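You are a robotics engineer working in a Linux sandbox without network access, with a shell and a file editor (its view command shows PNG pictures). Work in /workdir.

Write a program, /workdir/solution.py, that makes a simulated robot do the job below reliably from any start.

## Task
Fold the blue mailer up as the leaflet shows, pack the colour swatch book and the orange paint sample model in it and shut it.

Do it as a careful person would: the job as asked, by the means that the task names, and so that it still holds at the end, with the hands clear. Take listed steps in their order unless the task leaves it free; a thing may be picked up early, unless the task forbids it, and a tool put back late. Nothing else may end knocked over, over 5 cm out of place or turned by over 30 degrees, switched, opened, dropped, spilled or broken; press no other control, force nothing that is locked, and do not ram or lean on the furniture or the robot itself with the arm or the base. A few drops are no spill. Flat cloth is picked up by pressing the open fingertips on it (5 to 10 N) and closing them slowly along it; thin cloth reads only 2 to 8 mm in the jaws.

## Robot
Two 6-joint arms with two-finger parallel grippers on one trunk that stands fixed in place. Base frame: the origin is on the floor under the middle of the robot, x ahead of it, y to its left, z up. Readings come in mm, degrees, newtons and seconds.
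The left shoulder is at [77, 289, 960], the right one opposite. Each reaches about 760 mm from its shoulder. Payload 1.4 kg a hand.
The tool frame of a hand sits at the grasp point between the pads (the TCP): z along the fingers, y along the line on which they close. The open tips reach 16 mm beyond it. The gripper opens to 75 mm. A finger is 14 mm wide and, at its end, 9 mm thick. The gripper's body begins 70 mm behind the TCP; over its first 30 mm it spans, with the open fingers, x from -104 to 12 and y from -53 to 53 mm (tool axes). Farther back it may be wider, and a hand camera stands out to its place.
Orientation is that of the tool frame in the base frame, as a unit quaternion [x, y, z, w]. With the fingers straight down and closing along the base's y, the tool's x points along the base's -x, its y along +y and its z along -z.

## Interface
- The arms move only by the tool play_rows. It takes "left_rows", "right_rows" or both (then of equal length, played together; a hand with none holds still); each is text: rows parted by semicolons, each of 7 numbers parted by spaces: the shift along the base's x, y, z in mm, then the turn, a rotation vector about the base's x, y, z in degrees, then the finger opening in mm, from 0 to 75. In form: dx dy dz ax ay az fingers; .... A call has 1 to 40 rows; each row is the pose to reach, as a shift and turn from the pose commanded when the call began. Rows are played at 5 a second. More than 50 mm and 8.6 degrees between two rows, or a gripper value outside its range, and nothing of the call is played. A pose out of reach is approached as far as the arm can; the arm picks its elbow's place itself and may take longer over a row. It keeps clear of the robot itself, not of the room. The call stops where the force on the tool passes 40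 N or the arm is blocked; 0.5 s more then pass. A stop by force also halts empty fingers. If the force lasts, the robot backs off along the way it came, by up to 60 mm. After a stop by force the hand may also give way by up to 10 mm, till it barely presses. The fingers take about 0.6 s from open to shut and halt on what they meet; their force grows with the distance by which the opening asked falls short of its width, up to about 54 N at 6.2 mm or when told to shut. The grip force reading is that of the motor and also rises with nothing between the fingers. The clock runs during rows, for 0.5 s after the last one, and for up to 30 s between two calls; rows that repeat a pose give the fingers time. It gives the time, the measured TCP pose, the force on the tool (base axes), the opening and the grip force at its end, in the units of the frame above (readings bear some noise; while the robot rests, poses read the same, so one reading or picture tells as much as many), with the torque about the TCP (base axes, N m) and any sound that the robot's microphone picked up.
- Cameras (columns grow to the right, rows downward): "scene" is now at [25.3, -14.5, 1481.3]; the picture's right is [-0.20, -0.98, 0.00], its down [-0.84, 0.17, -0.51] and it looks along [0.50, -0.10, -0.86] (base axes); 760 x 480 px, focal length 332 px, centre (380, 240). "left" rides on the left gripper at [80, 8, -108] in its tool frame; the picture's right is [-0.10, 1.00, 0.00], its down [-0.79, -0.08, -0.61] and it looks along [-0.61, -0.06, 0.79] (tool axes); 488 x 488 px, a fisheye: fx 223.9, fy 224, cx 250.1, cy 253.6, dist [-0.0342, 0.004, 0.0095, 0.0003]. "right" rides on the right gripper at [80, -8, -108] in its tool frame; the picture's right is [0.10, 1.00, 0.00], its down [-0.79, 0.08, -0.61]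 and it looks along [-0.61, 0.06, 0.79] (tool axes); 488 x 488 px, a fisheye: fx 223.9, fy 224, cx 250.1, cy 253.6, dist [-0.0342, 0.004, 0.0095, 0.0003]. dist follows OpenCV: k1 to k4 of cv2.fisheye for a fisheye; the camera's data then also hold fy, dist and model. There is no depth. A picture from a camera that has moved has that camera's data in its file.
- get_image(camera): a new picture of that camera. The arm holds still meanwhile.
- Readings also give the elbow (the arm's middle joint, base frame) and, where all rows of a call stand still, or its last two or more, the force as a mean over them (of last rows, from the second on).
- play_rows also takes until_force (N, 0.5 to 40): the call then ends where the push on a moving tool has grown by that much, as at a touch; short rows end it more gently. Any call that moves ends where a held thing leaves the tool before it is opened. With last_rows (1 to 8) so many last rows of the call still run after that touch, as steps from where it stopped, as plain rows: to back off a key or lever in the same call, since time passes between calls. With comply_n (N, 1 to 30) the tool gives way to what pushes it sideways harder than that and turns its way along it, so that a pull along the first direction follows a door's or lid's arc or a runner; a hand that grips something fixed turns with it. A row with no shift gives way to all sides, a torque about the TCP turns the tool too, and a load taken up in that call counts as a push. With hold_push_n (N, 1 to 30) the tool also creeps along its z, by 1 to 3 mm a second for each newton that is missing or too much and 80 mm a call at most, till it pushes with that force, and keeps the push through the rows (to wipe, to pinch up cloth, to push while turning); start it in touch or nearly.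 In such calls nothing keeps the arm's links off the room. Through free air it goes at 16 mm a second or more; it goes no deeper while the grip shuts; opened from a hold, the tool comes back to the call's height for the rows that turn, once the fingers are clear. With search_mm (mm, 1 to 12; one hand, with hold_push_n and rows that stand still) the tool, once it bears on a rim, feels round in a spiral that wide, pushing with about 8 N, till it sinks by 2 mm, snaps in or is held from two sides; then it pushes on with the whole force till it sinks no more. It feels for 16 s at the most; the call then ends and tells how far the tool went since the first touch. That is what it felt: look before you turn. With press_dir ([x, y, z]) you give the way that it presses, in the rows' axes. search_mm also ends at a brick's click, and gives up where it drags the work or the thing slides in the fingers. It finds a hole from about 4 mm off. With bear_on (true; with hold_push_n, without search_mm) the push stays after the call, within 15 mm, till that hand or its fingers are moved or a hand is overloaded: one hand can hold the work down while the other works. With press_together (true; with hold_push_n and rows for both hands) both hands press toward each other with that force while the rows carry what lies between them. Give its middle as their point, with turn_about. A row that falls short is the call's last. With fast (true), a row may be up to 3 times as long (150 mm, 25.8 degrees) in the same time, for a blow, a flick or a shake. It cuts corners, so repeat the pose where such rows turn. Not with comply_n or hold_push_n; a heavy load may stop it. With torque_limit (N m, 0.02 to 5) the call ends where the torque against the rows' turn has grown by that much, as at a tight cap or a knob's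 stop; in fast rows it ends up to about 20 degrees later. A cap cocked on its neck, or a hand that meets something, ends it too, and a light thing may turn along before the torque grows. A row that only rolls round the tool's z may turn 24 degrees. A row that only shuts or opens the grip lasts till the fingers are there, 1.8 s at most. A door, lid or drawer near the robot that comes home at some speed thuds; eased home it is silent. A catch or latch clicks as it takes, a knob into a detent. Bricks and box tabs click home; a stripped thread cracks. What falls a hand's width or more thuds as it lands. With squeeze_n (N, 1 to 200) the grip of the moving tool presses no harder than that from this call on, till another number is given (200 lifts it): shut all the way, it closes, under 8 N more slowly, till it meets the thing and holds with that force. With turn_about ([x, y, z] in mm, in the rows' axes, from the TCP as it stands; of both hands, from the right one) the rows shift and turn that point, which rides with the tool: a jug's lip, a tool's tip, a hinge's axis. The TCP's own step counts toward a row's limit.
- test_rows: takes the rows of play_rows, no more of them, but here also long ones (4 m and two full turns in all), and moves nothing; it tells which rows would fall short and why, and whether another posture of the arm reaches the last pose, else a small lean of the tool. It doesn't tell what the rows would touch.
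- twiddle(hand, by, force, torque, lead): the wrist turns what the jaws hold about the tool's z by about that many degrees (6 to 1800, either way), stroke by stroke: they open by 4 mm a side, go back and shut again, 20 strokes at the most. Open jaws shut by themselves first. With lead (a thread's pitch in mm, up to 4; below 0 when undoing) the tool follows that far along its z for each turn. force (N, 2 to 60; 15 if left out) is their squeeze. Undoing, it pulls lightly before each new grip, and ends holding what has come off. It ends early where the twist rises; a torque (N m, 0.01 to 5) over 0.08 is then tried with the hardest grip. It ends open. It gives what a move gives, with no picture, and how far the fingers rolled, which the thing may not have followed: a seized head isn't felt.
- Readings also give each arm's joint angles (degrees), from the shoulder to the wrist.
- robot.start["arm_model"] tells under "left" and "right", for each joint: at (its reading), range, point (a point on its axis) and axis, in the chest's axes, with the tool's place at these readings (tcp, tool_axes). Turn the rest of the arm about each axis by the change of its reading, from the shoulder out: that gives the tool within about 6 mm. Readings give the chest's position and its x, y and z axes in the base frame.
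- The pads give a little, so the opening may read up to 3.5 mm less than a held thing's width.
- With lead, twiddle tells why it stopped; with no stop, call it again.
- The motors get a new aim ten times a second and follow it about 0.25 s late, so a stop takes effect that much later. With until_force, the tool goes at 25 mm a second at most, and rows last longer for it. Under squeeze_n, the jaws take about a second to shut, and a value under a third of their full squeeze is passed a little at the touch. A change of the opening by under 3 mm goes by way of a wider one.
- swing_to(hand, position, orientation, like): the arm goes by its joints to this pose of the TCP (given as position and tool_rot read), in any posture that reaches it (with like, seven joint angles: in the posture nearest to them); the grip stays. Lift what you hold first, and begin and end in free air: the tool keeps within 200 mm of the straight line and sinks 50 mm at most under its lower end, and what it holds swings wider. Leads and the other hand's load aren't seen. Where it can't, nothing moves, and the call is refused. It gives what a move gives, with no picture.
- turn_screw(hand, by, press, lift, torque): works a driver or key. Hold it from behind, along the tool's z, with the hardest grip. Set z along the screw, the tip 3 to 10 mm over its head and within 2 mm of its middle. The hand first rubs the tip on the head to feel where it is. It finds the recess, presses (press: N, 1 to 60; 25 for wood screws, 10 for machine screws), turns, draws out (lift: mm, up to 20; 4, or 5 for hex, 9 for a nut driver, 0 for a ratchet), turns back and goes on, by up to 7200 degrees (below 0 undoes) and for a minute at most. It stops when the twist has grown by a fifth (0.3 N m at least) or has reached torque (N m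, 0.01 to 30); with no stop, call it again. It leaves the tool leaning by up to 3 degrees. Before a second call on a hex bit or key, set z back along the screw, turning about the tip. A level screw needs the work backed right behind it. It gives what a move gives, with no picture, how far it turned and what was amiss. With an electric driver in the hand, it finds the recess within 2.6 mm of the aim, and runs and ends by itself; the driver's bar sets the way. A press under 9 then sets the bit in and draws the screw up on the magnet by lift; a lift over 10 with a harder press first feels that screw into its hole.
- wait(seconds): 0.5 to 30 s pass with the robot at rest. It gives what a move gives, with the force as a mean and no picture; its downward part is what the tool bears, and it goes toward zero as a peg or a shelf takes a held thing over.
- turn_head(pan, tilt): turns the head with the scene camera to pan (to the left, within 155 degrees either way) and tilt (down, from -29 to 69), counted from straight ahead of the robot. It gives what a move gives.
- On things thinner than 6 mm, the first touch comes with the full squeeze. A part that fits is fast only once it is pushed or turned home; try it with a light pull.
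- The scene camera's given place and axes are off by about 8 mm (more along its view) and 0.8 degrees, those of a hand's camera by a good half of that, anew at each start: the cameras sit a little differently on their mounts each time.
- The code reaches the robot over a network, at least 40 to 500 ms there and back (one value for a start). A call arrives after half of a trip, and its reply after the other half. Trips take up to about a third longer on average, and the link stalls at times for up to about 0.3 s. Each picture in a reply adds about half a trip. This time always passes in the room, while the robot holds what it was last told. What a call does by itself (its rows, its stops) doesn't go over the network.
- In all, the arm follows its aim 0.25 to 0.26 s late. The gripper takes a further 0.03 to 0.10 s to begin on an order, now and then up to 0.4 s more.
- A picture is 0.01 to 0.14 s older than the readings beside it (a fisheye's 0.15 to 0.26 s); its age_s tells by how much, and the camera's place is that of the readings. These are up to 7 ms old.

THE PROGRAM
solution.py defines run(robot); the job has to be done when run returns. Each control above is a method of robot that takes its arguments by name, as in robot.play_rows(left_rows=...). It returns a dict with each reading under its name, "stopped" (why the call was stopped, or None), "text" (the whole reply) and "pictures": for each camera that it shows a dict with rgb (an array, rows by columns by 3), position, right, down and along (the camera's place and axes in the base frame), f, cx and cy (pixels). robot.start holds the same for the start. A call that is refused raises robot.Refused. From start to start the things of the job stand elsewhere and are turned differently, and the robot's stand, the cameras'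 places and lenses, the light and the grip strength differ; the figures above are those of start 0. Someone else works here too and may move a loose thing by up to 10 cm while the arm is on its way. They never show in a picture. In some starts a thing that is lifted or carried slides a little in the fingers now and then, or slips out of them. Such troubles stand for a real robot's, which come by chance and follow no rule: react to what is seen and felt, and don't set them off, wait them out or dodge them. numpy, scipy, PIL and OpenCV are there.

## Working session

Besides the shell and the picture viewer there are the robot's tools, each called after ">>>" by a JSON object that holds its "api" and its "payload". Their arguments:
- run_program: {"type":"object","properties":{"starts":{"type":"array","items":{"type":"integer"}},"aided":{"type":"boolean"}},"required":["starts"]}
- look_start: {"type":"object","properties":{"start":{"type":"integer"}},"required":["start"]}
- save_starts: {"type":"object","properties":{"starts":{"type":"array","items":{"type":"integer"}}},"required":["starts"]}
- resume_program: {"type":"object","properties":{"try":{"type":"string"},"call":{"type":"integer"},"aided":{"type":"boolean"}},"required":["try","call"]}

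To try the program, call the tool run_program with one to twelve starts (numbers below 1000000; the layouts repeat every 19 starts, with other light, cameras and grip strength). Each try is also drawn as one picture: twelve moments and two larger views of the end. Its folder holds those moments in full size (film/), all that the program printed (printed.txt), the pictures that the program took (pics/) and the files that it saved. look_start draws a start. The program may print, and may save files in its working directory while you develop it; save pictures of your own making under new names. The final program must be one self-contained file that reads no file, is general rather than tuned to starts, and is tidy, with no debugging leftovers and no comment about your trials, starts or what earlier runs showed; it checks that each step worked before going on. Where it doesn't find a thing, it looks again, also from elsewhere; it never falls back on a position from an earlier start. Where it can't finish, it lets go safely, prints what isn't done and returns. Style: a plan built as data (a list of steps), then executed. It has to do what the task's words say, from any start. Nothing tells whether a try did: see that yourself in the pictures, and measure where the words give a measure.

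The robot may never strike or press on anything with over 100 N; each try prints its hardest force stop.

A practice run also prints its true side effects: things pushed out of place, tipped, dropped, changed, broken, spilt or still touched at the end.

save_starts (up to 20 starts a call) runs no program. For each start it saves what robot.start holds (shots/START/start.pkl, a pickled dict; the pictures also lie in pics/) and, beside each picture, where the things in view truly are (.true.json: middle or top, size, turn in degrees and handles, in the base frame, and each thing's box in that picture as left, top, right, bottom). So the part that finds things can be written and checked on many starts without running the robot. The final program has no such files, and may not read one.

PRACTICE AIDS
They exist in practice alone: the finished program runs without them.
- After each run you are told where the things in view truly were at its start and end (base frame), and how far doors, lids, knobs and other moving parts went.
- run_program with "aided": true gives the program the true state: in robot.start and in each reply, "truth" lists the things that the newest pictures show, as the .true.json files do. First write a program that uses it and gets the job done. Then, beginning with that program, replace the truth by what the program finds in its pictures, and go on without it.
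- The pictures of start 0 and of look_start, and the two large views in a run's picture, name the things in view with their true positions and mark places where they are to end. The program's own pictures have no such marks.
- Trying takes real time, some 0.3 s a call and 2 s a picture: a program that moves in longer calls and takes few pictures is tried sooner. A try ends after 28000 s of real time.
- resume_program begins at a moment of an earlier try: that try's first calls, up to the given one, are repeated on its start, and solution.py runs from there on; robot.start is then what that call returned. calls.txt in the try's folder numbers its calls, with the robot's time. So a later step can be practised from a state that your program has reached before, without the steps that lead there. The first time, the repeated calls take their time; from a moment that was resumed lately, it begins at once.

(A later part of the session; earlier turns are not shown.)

```bash
cd /workdir && ls && wc -l geo.py eye.py act.py ways.py job.py dev.py solution.py
```

```text
__pycache__
a1.py
a2.py
a3.py
a4.py
act.py
aud.py
box.py
cal.pkl
cal.py
cal2.py
calchk.py
calchk2.py
cl.py
cl2.py
dev.py
drive.py
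dry.py
dump.py
exp_A2.py
eye.py
fing.py
flat.py
frc.py
geo.py
job.py
lay.py
lg
lib.py
mont.py
near.py
o1.py
o10.py
o11.py
o2.py
o3.py
o4.py
o5.py
o6.py
o7.py
o8.py
o9.py
old
pics
plan1.py
rect.py
rect2.py
rect3.py
runs
seq.py
shots
solution.py
st2.py
st3.py
st4.py
st5.py
st6.py
start0
t1.py
top.py
tr.py
v
vis.py
w1.py
ways.py
xp.py
xq.py
xr.py
z1.py
z2.py
  312 geo.py
  282 eye.py
  235 act.py
  330 ways.py
  521 job.py
  111 dev.py
   33 solution.py
 1824 total
```

```bash
cd /workdir && cat job.py
```

```text
from ways import *

# ---------------------------------------------------------------- the job

ITEMS = {'book': vec(115, 36, 16), 'model': vec(100, 42, 19)}


class Job(Rig):
    def __init__(self, robot):
        super().__init__(robot)
        self.hinge = self.radius = self.angle = self.rise = None
        self.done = set()

    def look(self, camera):
        self.track()
        share = self.belief.fit(self.view(camera))
        self.anchor()
        return share

    def note(self, tag, hand=None):
        pass

    def expect(self, name, angle, spread):
        self.belief.assume(Belief.CREASE[name], angle, spread)

    def crease(self, name):
        return self.belief.angles[name]

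    def back_off(self):
        """Lets go and takes both hands away."""
        holder, self.holder = self.holder, None
        hands = sorted(HANDS, key=lambda hand: hand == holder)
        for hand in hands:
            with suppress(Trouble):
                self.regain(hand)
            here, way_out = self.read(hand), self.hinge.depth(self.radius) + 24 if hand == holder else 70
            if here.tip[2] < TABLE + 170 or hand == holder:
                here = here._replace(gap=30 if hand == holder else min(75, here.gap + 14 * (here.gap > 1)))
                with suppress(Trouble):
                    self.play(hand, [here] * 3, squeeze_n=200)
                with suppress(Trouble):
                    self.play(hand, [here._replace(tip=here.tip + 10 * Z - way_out * here.axes[:, 2])])
        for hand in hands * 2:
            with suppress(Trouble):
                self.park(hand)
        self.belief.doubt(Belief.PLACE, vec(10, 10, 5))

    # ------------------------------------------------------------ choosing where to work

    def grips(self):
        """The pinches by which the mailer can be carried as it is now."""
        front, back, lid = (self.crease(name) for name in ('front', 'back', 'lid'))
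        grips = [Grip(self.holder, self.hinge, self.angle, self.radius)] if self.holder else []
        for hand in HANDS:
            if min(self.crease(side + ' wing') for side in HANDS) > 50:
                grips += [Grip(hand, hinge, self.crease('flap'), FLAP_GRIP) for hinge in flap_hinges(hand)]
                continue
            if min(self.crease(side + ' outer') for side in HANDS) < 80:
                grips += [Grip(hand, hinge, max(front, SCOOP), WALL_GRIP) for hinge in wall_need(hand, 0).options]
            if back > 38:
                grips += [Grip(hand, hinge, lid, LID_GRIP) for hinge in lid_hinges(hand, back, self.crease(hand + ' wing') < 20)]
        return grips

    def room(self, needs):
        return min((need.rooms(self.belief.place[None]).max() for need in needs), default=99)

    def prospect(self, need):
        """How well a need can be met here or at a place nearby."""
        moves = lattice([(-90, 90), (-180, 180), (-60, 60)], 30)
        places = self.belief.place + moves
        return (np.minimum(need.rooms(places).max(0), 14) - abs(moves) @ vec(.02, .02, .05) - .4 * self.crowding(places)).max()

    def settle(self, hold, *needs, any_grip=False):
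        """Brings the mailer to where these needs are met, and has it held as asked or not at all."""
        for _ in range(5):
            self.track()
            grips, held = self.grips(), 0 if self.holder else None
            fit = bool(hold) and self.holder == hold.hand and (
                any_grip or self.hinge in hold.options and self.radius < GRIP[self.hinge.name] + 1)
            if fit and self.room([hold._replace(options=[self.hinge]), *needs]) > 10:
                return
            route, room = plan_move(self.belief.place, grips, held, hold, needs, self.crowding, not fit)
            self.note('station %s %.0f %s' % (route[-1][1], room, [k for k, _ in itertools.groupby(n for n, _ in route)]))
            if room < -4:
                raise Trouble('there is no place at which the hands reach the work')
            carried = [place for _, place in itertools.takewhile(lambda stop: stop[0] == held, route)]
            if len(carried) > 1:
                self.park(OTHER[self.holder])
                self.carry(carried)
            route = route[len(carried):]
            if route and self.holder:
                self.let_go()
                route = route[1:]
            if not route:
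                return
            grip = grips[route[0][0]]
            self.park(OTHER[grip.hand])
            self.pinch(grip.hand, grip.hinge, grip.radius, SCOOP if grip.hinge.name == 'front' else -90)
        raise Trouble('the mailer does not come to its place')

    # ------------------------------------------------------------ holding the mailer by a panel

    def lift_edge(self, hand, hinge, touch, first):
        """Breaks the crease of a flat panel, so that its edge stays a little off the table."""
        def pose(lean, gap, press=0):
            return straddle(hinge, 8, lean, gap, press)

        start = pose(-2, 75)
        self.travel(hand, start.but(55 * Z))
        self.look(hand)
        self.go(hand, start.but(22 * Z))
        self.ease(hand, start.but(12 * Z))
        for _ in range(3 * touch):
            misses = self.touch_down(hand, start)
            self.note('touch %s' % np.round(misses, 1), hand)
            self.go(hand, start.but(9 * Z), steady=True)
            if np.abs(misses).max() < 4:
                break
        self.ease(hand, start.but(6 * Z), start.but(3 * Z))
        self.go(hand, start.but(press=2), *[pose(first, 75, 20)] * 2, steady=True, shift=10)

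        def squeezing(lean, width):
            way = pose(lean, width, 20)
            return way._replace(at=way.tip, pad=0, gap=0)

        self.go(hand, *[squeezing(first, hinge.width + 8)] * 3, steady=True, squeeze_n=12)
        width = self.opening(hand)
        self.note('squeezed %.1f' % self.reading[hand + '_finger_force'], hand)
        if width > hinge.width - 4:
            ways = [squeezing(lean, width) for lean in steps(first + 1.5, 40, 5)]
            ways = ways[:5] + [way for way in ways[5:] if reach_room(hand, self.belief.place[None], [way])[0] > 2]
            with suppress(Trouble):
                self.go(hand, *ways, *ways[-1:] * 6, steady=True)
            self.note('lift %.1f' % self.reading[hand + '_finger_force'], hand)
            lean = np.arcsin(self.where(hand).axes[:, 2] @ hinge.out) / RAD
            with suppress(Trouble):
                self.go(hand, pose(lean, 75, 8), pose(.6 * lean, 75, 4), pose(.3 * lean, 75), turn=5, squeeze_n=200)
            self.go(hand, pose(0, 75).but(45 * Z))
            self.expect(hinge.name, 20, 8)
        else:
            self.go(hand, squeezing(0, width).but(press=0), squeezing(0, width).but(20 * Z, press=0), start.but(45 * Z), squeeze_n=200)
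        self.belief.doubt(Belief.PLACE, vec(6, 6, 3))

    def scoop(self, hand, hinge):
        """Pinches a panel whose edge is a little off the table."""
        self.travel(hand, hinge.way(hinge.width + 14, 30, SCOOP, 40, pad=-1))
        self.look(hand)
        rest = min(self.crease(hinge.name), SCOOP)
        over = np.clip((hinge.width * sin(rest) - 6 - hinge.corner) / sin(SCOOP) + hinge.corner, 6, 24)

        def lower_finger(angle, gap=None):
            gap = over * np.tan((SCOOP - angle) * RAD) + CARD if gap is None else gap
            return hinge.way(hinge.width * cos(angle) - over * cos(SCOOP), hinge.width * sin(angle) - over * sin(SCOOP) - 1,
                             SCOOP, gap, pad=-1)

        start = lower_finger(rest, 40)
        self.go(hand, start.but(26 * hinge.out + 12 * Z))
        self.ease(hand, start.but(24 * hinge.out + 4 * Z), start.but(14 * hinge.out + Z), start)
        self.note('scoop %.0f' % over, hand)
        self.go(hand, lower_finger(rest, lower_finger(rest).gap + 8), *map(lower_finger, np.linspace(rest, SCOOP, 5)),
                *[lower_finger(SCOOP, 0)] * 3, steady=True, shift=15)
        self.grasped(hand, hinge, SCOOP, hinge.width - over)

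    def pinch(self, hand, hinge, radius, least=-90):
        """Pinches a panel that stands up."""
        depth = hinge.depth(radius)
        self.travel(hand, hinge.at(self.belief.angles).grip(max(self.crease(hinge.name), least), radius, 44).but(back=depth + 26))
        self.look(hand)
        hinge, angle = hinge.at(self.belief.angles), max(self.crease(hinge.name), least)
        self.go(hand, hinge.grip(angle, radius, 40).but(back=depth + 10), hinge.grip(angle, radius, 30),
                *[hinge.grip(angle, radius)] * 3)
        self.grasped(hand, hinge, angle, radius)

    def take(self, hand, hinge):
        """Pinches a panel next to the table, flat or raised."""
        for attempt in range(4):
            if self.crease(hinge.name) > 42:
                return self.pinch(hand, hinge, hinge.width - 36, SCOOP)
            if self.crease(hinge.name) > (23, 23, 17, 11)[attempt]:
                return self.scoop(hand, hinge)
            flat = self.crease(hinge.name) < 4
            self.lift_edge(hand, hinge, flat, VARIANT['lean'][attempt] if flat else -4.5)
            self.look(hand)
        raise Trouble(f'the {hinge.name} panel stays flat')

    def grasped(self, hand, hinge, angle, radius):
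        self.note('pinch', hand)
        if self.opening(hand) < .8:
            raise Trouble(f'the {hand} hand missed the {hinge.name} panel')
        self.holder, self.hinge, self.radius, self.angle, self.rise = hand, hinge, radius, angle, 0
        self.held_way = hinge.grip(angle, radius)
        self.anchor()
        self.held_error *= (*hinge.line[:2], 0)  # the pinch draws the card into line with the fingers

    def swing_lid(self, back, lid=0, press=0, rise=0):
        """Turns the back wall, and the lid on it, by the pinch on the lid."""
        course = steps(vec(self.hinge.angles['back'], self.angle, self.rise), vec(back, lid, rise), 6, 6, 20)
        way = by_lid(self.hinge, back, lid)
        self.go(self.holder, *[by_lid(self.hinge, b, a, min(press, 4)).but(up * Z) for b, a, up in course],
                *[way.but(rise * Z, press=press)] * 2)
        self.hinge, self.angle, self.rise, self.held_way = self.hinge.at({'back': back}), lid, rise, way
        self.expect('back', back, 4)
        self.expect('lid', lid, 4)

    def bend(self, angle, press=0, rise=0):
        """Turns the held panel about its crease."""
        way = self.hinge.grip(angle, self.radius)
        course = steps(vec(self.angle, self.rise), vec(angle, rise), 6, 20)
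        self.go(self.holder, *[self.hinge.grip(a, self.radius, 0, min(press, 4)).but(up * Z) for a, up in course],
                *[way.but(rise * Z, press=press)] * 2)
        self.angle, self.rise, self.held_way = angle, rise, way
        self.expect(self.hinge.name, angle, 3)

    def carry(self, places):
        places = vec(*places[:1] * 2, *places, *places[-1:] * 2)
        places[:, 2] = np.unwrap(places[:, 2], period=360)
        places = (places[:-2] + places[1:-1] + places[2:]) / 3 - places[0] + self.held_place()
        poses = [place_frame(place, self.belief.mean[Belief.HEIGHT]) for place in places]
        self.play(self.holder, [self.aim(self.holder, self.held_way.but(4 * Z), pose) for pose in poses] +
                  [self.aim(self.holder, self.held_way, poses[-1])] * 2)
        self.track()
        self.belief.doubt(Belief.PLACE, vec(4, 4, 2))

    def let_go(self, angle=None):
        hand, hinge, radius, angle = self.holder, self.hinge, self.radius, angle or self.angle
        self.bend(angle)
        self.track()
        self.holder = None
        self.go(hand, *[hinge.grip(angle, radius, gap) for gap in (8, 22, 30, 30)],
                hinge.grip(angle, radius, 30).but(back=hinge.depth(radius) + 24))
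        self.expect(hinge.name, angle, 8)
        self.belief.doubt(Belief.PLACE, vec(3, 3, 1.5))
        return hand

    # ------------------------------------------------------------ the folds

    def fold_front(self):
        hand = max(HANDS, key=lambda h: front_need(h).rooms(self.belief.place[None]).max())
        self.take(hand, front_need(hand).best(self.belief.place))
        self.bend(80)
        self.settle(wall_need(hand, 70, 110, FRONT_FOLD + 3), any_grip=True)
        self.bend(FRONT_FOLD, 5)
        self.wait(8)
        self.note('over', hand)
        self.bend(80)

    def fold_back(self, hand=LEFT):
        """Raises the back wall with one hand, while the other one keeps the base down."""
        def pose(angle):
            return under_flap(toward, angle).on(side)

        side, needs = OTHER[hand], back_needs(hand)
        self.settle(*needs)
        hinge, toward = (need.best(self.belief.place) for need in needs[1:3])
        outward = -SIGN[side] * X
        self.travel(side, pose(0).but(65 * outward + 35 * Z))
        self.look(side)
        self.bend(45, rise=100)
        self.go(side, pose(0).but(50 * outward + 12 * Z), pose(0).but(8 * Z))
        self.ease(side, pose(0))
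        self.let_go(WALL_LOW)
        self.travel(hand, presser(hinge).but(65 * Z))
        self.go(hand, presser(hinge).but(20 * Z))
        self.go(hand, presser(hinge, 4), presser(hinge, HOLD), presser(hinge, HOLD), shift=12)
        self.note('press', hand)
        with suppress(Trouble):
            for angle in steps(10, BACK_RAISE, 12):
                self.ease(side, pose(angle))
        self.wait(5)
        self.note('back held', side)
        self.go(side, *map(pose, steps(angle - 8, 35, 10)), pose(35).but(70 * outward))
        self.go(hand, presser(hinge, 3), presser(hinge).but(65 * Z))
        self.expect('back', 50, 8)
        self.belief.doubt(Belief.PLACE, vec(5, 5, 3))
        self.look(side)

    def set_back(self, hand=RIGHT):
        """Bends the back wall far over, so that it stays up."""
        self.settle(lid_need(hand, (60, 0), (80, 0)))
        self.swing_lid(80)
        self.settle(lid_need(hand, (80, 0), (115, 0), (BACK_FOLD, -5)))
        self.swing_lid(BACK_FOLD, -5, 4)
        self.wait(9)
        self.note('back over', hand)
        self.swing_lid(80)

    def hold_side(self, side):
        self.settle(*side_needs(side, self.crease(OTHER[side] + ' outer') > 80))

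    def lean_out(self, side, angle, press=0, rise=0):
        """Leans the front wall out, unless the other side already holds it upright."""
        if self.hinge.name == 'lid':
            self.swing_lid(88, 0, .6 * press, rise)
        else:
            self.bend(angle, press, rise)

    def fold_ear(self, side, end):
        def pose(angle, out=0, up=0):
            return behind_ear(end, self.crease(end), angle).but(vec(-out, 0, up)).on(side)

        if end == 'back':
            self.settle(*back_ear_needs(side))
            self.swing_lid(87, LID_BACK * (self.crease(OTHER[side] + ' outer') < 80), 6)
        else:
            self.hold_side(side)
            self.lean_out(side, 88, LID_HOLD)
        self.travel(side, pose(-15, 45, 20))
        self.look(side)
        start = max(self.crease(f'{side} {end} ear') - 25, -15)
        self.go(side, pose(start, 25), pose(start))
        self.ease(side, *map(pose, steps(start + 5, EAR_FOLD, 16)))
        self.wait(7)
        self.note('ear held', side)
        self.ease(side, pose(EAR_FOLD - 25), pose(EAR_FOLD - 55), keep=.5)
        self.go(side, *map(pose, steps(EAR_FOLD - 55, 45, 15)), pose(45, 25, 10), pose(45, 50, 30))
        self.expect(f'{side} {end} ear', 80, 10)
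        if end == 'back':
            self.swing_lid(86 if self.crease(OTHER[side] + ' outer') > 80 else 74, 5)
        self.look(side)

    def raise_side(self, side):
        def beside(x, z):
            return at_side(x, z, 48, forward=0).on(side)

        self.hold_side(side)
        self.travel(side, beside(-240, 35))
        self.look(side)
        self.lean_out(side, 70, rise=70)
        self.go(side, beside(-235, 18), beside(-188, 18))
        self.lean_out(side, 76, press=LID_HOLD)
        self.ease(side, *[under_side(a).on(side) for a in steps(15, 65, 11)])
        self.lean_out(side, 90, HOLD)
        self.ease(side, *[under_side(a).on(side) for a in steps(65, 92, 13)])
        self.wait(3)
        self.note('side up', side)
        self.go(side, *[under_side(a).on(side) for a in steps(90, 28, 12)], under_side(28).but(-30 * X).on(side))
        for name, angle, spread in (('outer', 48, 8), ('top', 3, 4), ('inner', 2, 3)):
            self.expect(f'{side} {name}', angle, spread)
        self.look(side)

    def roll_side(self, side):
        def stroke(z, gap=0, press=0):
            return at_side(-85, z, 0, gap).but(press=press).on(side)

        self.settle(*roll_needs(side))
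        self.swing_lid(UPRIGHT, -3, 5)
        start = min(self.crease(side + ' outer') - 20, 40)
        self.travel(side, under_side(start).but(-30 * X).on(side))
        self.look(side)
        self.note('upright', side)
        self.go(side, under_side(start).on(side))
        self.ease(side, *[under_side(a).on(side) for a in steps(start + 5, 90, 13)])
        self.ease(side, *[rolling(a).on(side) for a in steps(0, 90, 16)])
        for name, angle, spread in (('outer', 88, 4), ('top', 85, 8), ('inner', 12, 6)):
            self.expect(f'{side} {name}', angle, spread)
        self.look(side)
        self.note('roll 90', side)
        self.ease(side, *[rolling(a).on(side) for a in steps(90, 160, 13)])
        self.note('roll 160', side)
        self.heard = ''
        self.go(side, rolling(169).but(press=5).on(side), rolling(178).but(press=8).on(side), *[stroke(21, 0, 10)] * 3, steady=True, shift=8)
        self.note('closed', side)
        for squeeze in (8, 12, 18):
            if 'click' not in self.heard:
                self.go(side, stroke(19, 15), stroke(19, 15), stroke(32, 15), stroke(32, 15))
                self.go(side, *[stroke(32)] * 4, stroke(28, 0, 10), *[stroke(24, 0, 20)] * 2, squeeze_n=squeeze, shift=10)
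                self.note('stroke', side)
                self.go(side, *[stroke(24, 0, 20)] * 3, squeeze_n=200)
        self.go(side, stroke(19), stroke(19, 30), stroke(19, 30), stroke(19, 30), stroke(90, 30))
        for name, angle in (('outer', 90), ('top', 87), ('inner', 93)):
            self.expect(f'{side} {name}', angle, 3)
        self.look(side)

    def pack(self, name):
        def pick(up, gap):
            return self.local(item_grip(taking, middle + (up + 5 - size[2] / 2) * Z, yaw, gap))

        def put(shift, gap=0):
            return item_grip(setting, rest + shift, 0, gap, OFF_LID)

        size, (middle, yaw) = ITEMS[name], self.find_item(name)
        rest = vec(0, -6, CARD / 2 + 6 + (ITEMS['book'][2] if name == 'model' else 0))
        need = max((pack_need(hand, middle, yaw, rest) for hand in HANDS), key=self.prospect)
        self.settle(None, need)
        hand, (taking, setting) = need.hand, need.best(self.belief.place)
        self.park(OTHER[hand])
        self.travel(hand, pick(70, size[1] + 28))
        middle, seen = self.find_item(name, hand)
        yaw += wrap(2 * (seen - yaw)) / 2
        self.go(hand, pick(32, size[1] + 28))
        self.ease(hand, pick(24, size[1] + 28), pick(0, size[1] + 28))
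        self.go(hand, *[pick(0, 0)] * 6, steady=True, squeeze_n=30)
        self.go(hand, pick(40, 0), pick(90, 0), shift=20)
        self.note('picked', hand)
        if abs(self.opening(hand) - size[1]) > 8:
            raise Trouble(f'the {name} is not in the {hand} hand')
        self.loaded = hand
        self.travel(hand, put(vec(0, -35, 85)))
        self.look(hand)
        self.go(hand, put(vec(0, -8, 78)))
        self.ease(hand, put(vec(0, -3, 70)), put(30 * Z), put(2 * Z))
        self.note('SET', hand)
        self.go(hand, *[put(up * Z, size[1] + 9) for up in (2, 2, 2, 70)], put(vec(0, -35, 95), size[1] + 9), steady=True, squeeze_n=200)
        self.loaded = None
        self.park(hand)

    def fold_wing(self, side):
        def pose(angle, out=0):
            return behind_wing(self.belief.angles, angle).but(-out * X).on(side)

        self.settle(*wing_needs(side, self.belief.angles))
        self.swing_lid(88, 0, 6)
        self.travel(side, pose(-20, 45))
        self.look(side)
        start = max(self.crease(f'{side} wing') - 30, -20)
        self.go(side, pose(start, 25), pose(start))
        self.ease(side, *map(pose, steps(start + 5, VARIANT['wing'], 16)))
        self.wait(7)
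        self.note('wing held', side)
        self.ease(side, pose(WING_FOLD - 25), pose(WING_FOLD - 55), keep=.5)
        self.go(side, *map(pose, steps(WING_FOLD - 55, 55, 15)), pose(55, 60))
        self.expect(f'{side} wing', 92, 10)
        self.look(side)

    def fold_flap(self):
        """Breaks the flap's crease; the hand that has the best reach for it also tucks it in."""
        hand = max(HANDS, key=lambda hand: min(self.prospect(flap_need(hand)), self.prospect(tuck_need(hand))))
        self.settle(flap_need(hand), tuck_need(hand))
        self.park(OTHER[hand])
        self.bend(FLAP_RAISE, 5)
        self.wait(4)
        self.note('flap held', hand)
        self.let_go(55)
        self.look(hand)

    def tuck(self):
        """Pinches the ridge of lid and flap, so that the flap passes inside the front wall, and pushes the lid shut."""
        def pose(lid, flap, spare=0):
            return astride(option, back, lid, flap, spare).on(hand)

        need = max(map(tuck_need, HANDS), key=lambda need: need.rooms(self.belief.place[None]).max())
        hand, option = need.hand, need.best(self.belief.place)
        back, lid, flap = map(self.crease, ('back', 'lid', 'flap'))
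        self.park(OTHER[hand])
        self.travel(hand, pose(lid, flap - 10, 25).but(35 * Z))
        self.look(hand)
        back, lid, flap = map(self.crease, ('back', 'lid', 'flap'))
        lid = min(lid + 2, 50)
        self.go(hand, pose(lid, flap - 12, 25).but(12 * Z))
        for angle in steps(flap - 12, FLAP_FOLD, 12):
            self.ease(hand, pose(lid, angle, np.interp(angle, [70, 112], [20, 0])))
            self.note('  fold %.0f' % angle, hand)
        self.wait(4)
        self.expect('flap', FLAP_FOLD, 8)
        self.look(hand)
        self.note('flap over', hand)
        for angle in steps(lid, LID_TUCKED, 8):
            self.ease(hand, pose(angle, VARIANT['tucked']))
            self.note('  arc %.0f' % angle, hand)
        self.go(hand, shutting(option, LID_TUCKED + 4).on(hand), steady=True, shift=14, turn=4)
        for angle in steps(LID_TUCKED + 4, 90, 7):
            self.ease(hand, shutting(option, angle).on(hand))
            self.note('  down %.0f' % angle, hand)
        self.go(hand, *[shutting(option, 91, 8).on(hand)] * 2)
        self.note('shut', hand)
        self.wait(15)
        self.go(hand, shutting(option, 91).on(hand), shutting(option, 80).on(hand), shutting(option, 70).but(60 * Z).on(hand), shift=14)
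        self.note('off', hand)
        self.park(hand)
        self.expect('lid', 85, 10)
        self.expect('flap', 88, 15)
        self.look('scene')

    def tuck2(self, hand=RIGHT, most=116):
        other = OTHER[hand]
        option = tuck_needs(hand)[0].best(self.belief.place)
        self.travel(other, backstop(option).but(12 * Y, 80).on(other))
        self.look(other)
        self.go(other, backstop(option).but(12 * Y + 12 * Z).on(other))
        self.ease(other, backstop(option).but(5 * Y + 5 * Z).on(other), backstop(option).but(3 * Z).on(other))
        self.go(other, *[backstop(option, 12).on(other)] * 3, steady=True)
        self.note('backstop', other)
        back, lid, flap = (self.crease(name) for name in ('back', 'lid', 'flap'))
        self.travel(hand, on_flap(back, lid, flap - 15).but(back=30).on(hand))
        self.look(hand)
        back, lid, flap = (self.crease(name) for name in ('back', 'lid', 'flap'))
        self.go(hand, on_flap(back, lid, flap - 8, 44).on(hand))
        radius = 44
        for angles in np.array_split(steps(flap - 5, most, 9), 4):
            course = [(np.interp(a, [flap, 88], [lid, 46]), a) for a in angles]
            self.ease(hand, *[on_flap(90, *pair, radius).on(hand) for pair in course])
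            self.expect('lid', course[-1][0], 6)
            self.expect('flap', course[-1][1], 8)
            self.look(hand)
            radius = np.clip(out_of(panel_frames(self.belief.angles)['flap'], self.where(hand).at)[1] - 212, 20, 44)
            self.note('tuck %.0f %.0f r%.0f' % (*course[-1], radius), hand)
        for a in (55, 59, 63):
            self.ease(hand, on_flap(90, a, 114, radius).on(hand))
            self.note('down %.0f' % a, hand)
        self.go(hand, on_flap(90, 63, 100, radius - 6).on(hand), on_flap(90, 63, 80, 10).but(25 * Z).on(hand))
        self.note('in', hand)
        self.go(other, backstop(option, 2).on(other), backstop(option).but(10 * Y, 100).on(other))
        self.park(other)
        self.expect('lid', 62, 10)
        self.expect('flap', 105, 12)
        self.look('scene')

    def shut(self):
        hand = max(HANDS, key=lambda h: reach_room(h, self.belief.place[None], [on_lid(90, 60, 80, 0).on(h)]))
        back, lid = self.crease('back'), self.crease('lid')
        self.travel(hand, on_lid(back, lid - 5, 80, 0).but(back=30).on(hand))
        self.look(hand)
        self.ease(hand, *[on_lid(90, a, 80, 0).on(hand) for a in steps(lid - 5, 90, 7)])
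        self.go(hand, *[on_lid(90, 91, 80, 0).but(press=8).on(hand)] * 2)
        self.note('shut', hand)
        self.wait(30); self.wait(30)
        self.go(hand, on_lid(90, 90, 80, 0).on(hand), on_lid(90, 60, 80, 0).but(back=40).on(hand))
        self.park(hand)
        self.expect('lid', 85, 8)
        self.expect('flap', 88, 10)
        self.look('scene')
```

```bash
cd /workdir && cat geo.py
```

```text
import itertools
from contextlib import suppress
from typing import NamedTuple

import cv2
import numpy as np
from scipy.ndimage import map_coordinates
from scipy.optimize import least_squares
from scipy.sparse import coo_matrix
from scipy.sparse.csgraph import dijkstra
from scipy.spatial.transform import Rotation

# ---------------------------------------------------------------- geometry (mm, degrees, newtons)

X, Y, Z = np.eye(3)
RAD = np.pi / 180


def vec(*values):
    return np.array(values, float)


def cos(degrees):
    return np.cos(degrees * RAD)


def sin(degrees):
    return np.sin(degrees * RAD)


def unit(v):
    return v / (np.linalg.norm(v, axis=-1, keepdims=True) + 1e-12)


def wrap(degrees):
    return (degrees + 180) % 360 - 180


def spin(rotation_vector):
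    """The matrix of a rotation vector given in degrees."""
    return Rotation.from_rotvec(np.asarray(rotation_vector) * RAD).as_matrix()


def rotvec(matrix):
    return Rotation.from_matrix(matrix).as_rotvec() / RAD


def frame(axes, origin):
    matrix = np.eye(4)
    matrix[:3, :3], matrix[:3, 3] = axes, origin
    return matrix


def into(matrix, points):
    """Points of a frame, in the coordinates of its parent."""
    return np.asarray(points, float) @ matrix[:3, :3].T + matrix[:3, 3]


def out_of(matrix, points):
    return (points - matrix[:3, 3]) @ matrix[:3, :3]


def steps(start, end, *sizes):
    """Even steps from start (left out) to end."""
    return np.linspace(start, end, int(np.max(abs(end - start) / vec(*sizes))) + 2)[1:]


def inside(points, polygon):
    a, b = polygon, np.roll(polygon, -1, 0)
    x, y = points[:, :1], points[:, 1:2]
    cut = a[:, 0] + (y - a[:, 1]) * (b[:, 0] - a[:, 0]) / (b[:, 1] - a[:, 1] + 1e-12)
    return (((a[:, 1] > y) != (b[:, 1] > y)) & (x < cut)).sum(1) % 2 == 1


def polygon_distance(points, polygon):
    """Distance of points in space from a polygon that lies in the plane z = 0."""
    edge, offset = np.roll(polygon, -1, 0) - polygon, points[:, None, :2] - polygon
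    share = np.clip((offset * edge).sum(-1) / (edge * edge).sum(-1), 0, 1)
    beside = np.linalg.norm(offset - share[..., None] * edge, axis=-1).min(1)
    return np.hypot(np.where(inside(points, polygon), 0, beside), points[:, 2])


# ---------------------------------------------------------------- the arms
# A hand's pose is the point between its fingertips and its tool axes.

LEFT, RIGHT = HANDS = 'left', 'right'
SIGN = {LEFT: 1, RIGHT: -1}
OTHER = {LEFT: RIGHT, RIGHT: LEFT}
TIP = 16
DOWN = np.diag([-1., 1, -1])
WRIST = vec(-44, 0, -182.3)
UPPER_ARM, FOREARM, WRIST_LINK, ELBOW_BEND = 264, 252.24, 74, 13.77
JOINT_RANGE = vec([-148, 173], [-88, 118], [2, 175], [-88, 88], [2, 178], [-118, 118])
JOINT_STIFFNESS = vec(80, 80, 80, 10, 10, 10) * 1000 * RAD ** 2  # N mm per square degree
STAND_FRONT, STAND_TOP = 155, 880


def arm_root(hand):
    return vec(60, 300 * SIGN[hand], 960)


def arm_links(hand, q):
    """Shoulder, elbow, forearm's end and wrist of an arm with the joint angles q."""
    heading = -SIGN[hand] * q[..., 0]
    out = np.stack([cos(heading), sin(heading), 0 * heading], -1)
    points = [arm_root(hand) + 20 * out]
    for length, pitch in ((UPPER_ARM, q[..., 1]), (FOREARM, q[..., 1] + q[..., 2] - ELBOW_BEND),
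                          (WRIST_LINK, q[..., 1:4].sum(-1))):
        points.append(points[-1] + length * (sin(pitch)[..., None] * out + cos(pitch)[..., None] * Z))
    return points


def hand_pose(hand, q):
    s = SIGN[hand]
    axes = Rotation.from_euler('ZYX', [-s * q[0], q[1:4].sum() - 180, s * (q[4] - 90)], degrees=True).as_matrix()
    axes = axes @ spin(Z * s * q[5]) @ DOWN
    return arm_links(hand, q)[-1] - axes @ WRIST, axes


def solve_joints(hand, tip, axes):
    """Joint angles for poses, and the room (about in degrees) that they leave to the arm's limits."""
    s, wrist = SIGN[hand], tip + axes @ WRIST
    reach = wrist - arm_root(hand)
    heading = np.arctan2(reach[..., 1], reach[..., 0])
    c, n, m = np.cos(heading)[..., None], np.sin(heading)[..., None], axes @ DOWN
    ahead, across = c * m[..., 0, :] + n * m[..., 1, :], c * m[..., 1, :] - n * m[..., 0, :]
    pitch = np.arctan2(ahead[..., 2], m[..., 2, 2]) + np.pi
    r = np.hypot(reach[..., 0], reach[..., 1]) - 20 - WRIST_LINK * np.sin(pitch)
    z = reach[..., 2] - WRIST_LINK * np.cos(pitch)
    stretch = (r * r + z * z - UPPER_ARM ** 2 - FOREARM ** 2) / (2 * UPPER_ARM * FOREARM)
    bend = np.arccos(np.clip(stretch, -1, 1))
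    shoulder = np.arctan2(r, z) - np.arctan2(FOREARM * np.sin(bend), UPPER_ARM + FOREARM * np.cos(bend))
    elbow = bend + ELBOW_BEND * RAD
    q = np.stack([-s * heading, shoulder, elbow, pitch - shoulder - elbow,
                  np.pi / 2 - s * np.arcsin(np.clip(across[..., 2], -1, 1)),
                  s * np.arctan2(across[..., 0], across[..., 1])], -1) / RAD
    room = np.minimum(q - JOINT_RANGE[:, 0], JOINT_RANGE[:, 1] - q).min(-1)
    room = np.minimum(room, .7 * (q[..., 2] - 32) - 200 * np.maximum(stretch - 1, 0))
    for point, radius in ((wrist, 58), (arm_links(hand, q)[2], 58),
                          (tip + axes @ vec(80, 0, -136), 40), (tip + axes @ vec(-90, 0, -101), 55)):
        gap = np.hypot(np.maximum(point[..., 0] - STAND_FRONT, 0), np.maximum(point[..., 2] - STAND_TOP, 0))
        room = np.minimum(room, (gap - radius) / 2.5)
    return q, room


def jacobian(hand, q, offset):
    """Shift of a point of the tool, and its turn, for a degree of each joint."""
    tip, axes = hand_pose(hand, q)
    moved = [hand_pose(hand, q + step) for step in .01 * np.eye(6)]
    return 100 * np.array([np.r_[t + a @ offset - tip - axes @ offset, rotvec(a @ axes.T)] for t, a in moved]).T


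def lattice(spans, pitch):
    return vec(*itertools.product(*[np.linspace(a, b, int(np.ceil(abs(b - a) / pitch)) + 1) for a, b in spans]))


def finger_points(gap, pitch=4):
    """Points of both fingers, in the tool's axes from between the tips."""
    slices = []
    for side, back in itertools.product((1, -1), np.arange(0, 86, pitch)):
        thickness = np.interp(back, [0, 27, 58, 86], [2.5, 7.3, 20, 16])
        width = np.interp(back, [0, 56, 86], [6.6, 45, 60])
        slices.append(lattice([(-width, 6.9), (side * gap / 2, side * (gap / 2 + thickness)), (-back, -back)], pitch))
    return np.concatenate(slices)


HAND_BODY = np.concatenate([lattice(part, 28) for part in (  # the gripper's body, the wrist and the camera
    [(-104, 12), (-53, 53), (-86, -116)], [(-80, -8), (-36, 36), (-140, -220)], [(30, 104), (-22, 22), (-116, -150)])])


def hand_points(gap, load=0):
    """A coarse hull of the hand, with a thing of the length load in its fingers."""
    return np.concatenate([finger_points(gap, 14), HAND_BODY, lattice([(-load / 2, load / 2), (-gap / 2, gap / 2), (0, 0)], 20)])


def tool_axes(along, closing):
    along = unit(along)
    closing = unit(closing - along * (along @ closing))
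    return np.c_[np.cross(closing, along), closing, along]


def leaning(toward, tilt, closing=None):
    """Fingers down, the hand leaning toward an azimuth; closing is the azimuth of its y axis when upright."""
    closing = toward if closing is None else closing
    return spin(tilt * vec(-sin(toward), cos(toward), 0)) @ spin(Z * (closing - 90)) @ DOWN


class Way(NamedTuple):
    """A pose of a hand, as a rule in the mailer's frame."""
    at: np.ndarray
    axes: np.ndarray
    gap: float = 0    # the opening of the fingers
    press: float = 0  # the force with which it bears down
    pad: int = 0      # 0: `at` lies between the fingertips; +1 or -1: at the tip on that side of the tool's y

    def but(self, shift=(0, 0, 0), back=0, **changes):
        return self._replace(at=self.at + shift - back * self.axes[:, 2], **changes)

    @property
    def tip(self):
        return self.at - self.axes[:, 1] * self.pad * self.gap / 2

    def on(self, side):
        """The pose, worked out for the mailer's left side, for either side."""
        flip = vec(SIGN[side], 1, 1)
        return self._replace(at=self.at * flip, axes=self.axes * flip[:, None] * vec(1, SIGN[side], 1),
                             pad=self.pad * SIGN[side])


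# ---------------------------------------------------------------- the mailer
# Its frame lies in the middle of the base: x to the right, y toward the lid, z up from the card's middle plane.

CARD = 2.5


class Panel(NamedTuple):
    parent: str
    crease: np.ndarray   # a point of the crease, in the flat blank
    outward: np.ndarray  # the direction from the crease into the panel
    outline: np.ndarray


def mailer_panels():
    def both(*half):
        return np.r_[vec(*half), vec(*half)[::-1] * (-1, 1)]

    panels = {
        'base': Panel('', 0 * X, 0 * X, both((88.3, -51.5), (88.3, 51.5))),
        'front': Panel('base', -51.5 * Y, -Y, both((.1, -102), (7, -105), (10, -112.3), (85, -112.3), (85, -51.5))),
        'back': Panel('base', 51.5 * Y, Y, both((85, 51.5), (85, 112.4))),
        'lid': Panel('back', 112.4 * Y, Y, both((77, 112.4), (77, 212))),
        'flap': Panel('lid', 212 * Y, Y, both((72, 212), (72, 252), (67, 264), (55, 269)))}
    ear = vec((85, 54), (127, 54), (131, 58), (131, 96), (105, 109), (85, 112))
    for side in HANDS:
        for name, parent, crease, outline in (
                ('front ear', 'front', 85, ear * (1, -1)),
                ('back ear', 'back', 85, ear),
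                ('outer', 'base', 88.3, vec((88.3, -52), (149.4, -52), (149.4, 52), (88.3, 52))),
                ('top', side + ' outer', 149.4, vec((149.4, -49), (156.3, -48.5), (156.3, 48.5), (149.4, 49))),
                ('inner', side + ' top', 156.3, vec((156.3, -48.5), (213.5, -45.5), (213.5, -11), (216.5, -9),
                                                    (216.5, 9), (213.5, 11), (213.5, 45.5), (156.3, 48.5))),
                ('wing', 'lid', 77, vec((77, 113.5), (85, 114.5), (97, 120), (113, 135), (128, 160), (128, 189),
                                        (77, 208)))):
            s = -SIGN[side]
            panels[f'{side} {name}'] = Panel(parent, s * crease * X, s * X, outline * (s, 1))
    return panels


PANELS = mailer_panels()
CREASES = list(PANELS)[1:]


def panel_frames(angles):
    """For each panel, the frame that takes the flat blank to where that panel stands."""
    frames = {'base': np.eye(4)}
    for name in CREASES:
        panel = PANELS[name]
        axes = spin(np.cross(panel.outward, Z) * angles.get(name, 0))
        frames[name] = frames[panel.parent] @ frame(axes, panel.crease - axes @ panel.crease)
    return frames


def card_distance(points, frames):
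    return min(polygon_distance(out_of(matrix, points), PANELS[name].outline).min() for name, matrix in frames.items())


def touching(frames, name, point, axes):
    """The pose in which shut fingers just touch the outer face of a panel, their tip at a point of the blank."""
    matrix = frames[name]
    tip = into(matrix, vec(*point, 0))
    fingers = out_of(matrix, SHUT_FINGERS @ axes.T + tip)
    depth = fingers[inside(fingers, PANELS[name].outline), 2].max(initial=2)
    return Way(tip - matrix[:3, 2] * (depth + CARD / 2), axes)


SHUT_FINGERS = finger_points(0)


class Hinge:
    """Poses of a hand that points at a crease, with its fingers closing across the card."""

    def __init__(self, name, along, slant=0, flip=1, angles=None):
        panel = PANELS[name]
        parent = panel_frames(angles or {})[panel.parent] if panel.parent != 'base' else np.eye(4)
        line = np.abs(np.cross(panel.outward, Z))
        self.name, self.along, self.slant, self.flip, self.angles = name, along, slant, flip, angles or {}
        self.origin = into(parent, panel.crease + along * line)
        self.out, self.up, self.line = (parent[:3, :3] @ v for v in (panel.outward, Z, line))
        self.width = np.sort((panel.outline - panel.crease[:2]) @ panel.outward[:2])[-4 if 'inner' in name else -1]
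        self.corner = 6.7 * abs(sin(slant))  # how far the corner of a slanted fingertip leads its middle

    def __eq__(self, other):
        return all(getattr(self, key) == getattr(other, key) for key in ('name', 'along', 'slant', 'flip'))

    def at(self, angles):
        """The same hold, with the creases at other angles."""
        return Hinge(self.name, self.along, self.slant, self.flip, angles)

    def depth(self, radius):
        """How far fingers that pinch at this radius have to draw back to be free of the panel."""
        if self.name == 'lid':  # the fingers come in over the flap's corner or over a wing
            return ((72 if abs(self.slant) < 50 else 120) + 10 - abs(self.along)) / sin(abs(self.slant))
        return (self.width - radius) / cos(self.slant)

    def way(self, out, up, angle, gap, press=0, pad=0):
        """pad +1 places the finger on the side of the panel's inner face, -1 the other one."""
        radial, normal = cos(angle) * self.out + sin(angle) * self.up, cos(angle) * self.up - sin(angle) * self.out
        axes = tool_axes(-cos(self.slant) * radial - sin(self.slant) * self.line, self.flip * normal)
        return Way(self.origin + out * self.out + up * self.up, axes, gap, press, self.flip * pad)

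    def grip(self, angle, radius, gap=0, press=0):
        return self.way(radius * cos(angle), radius * sin(angle), angle, gap, press)
```

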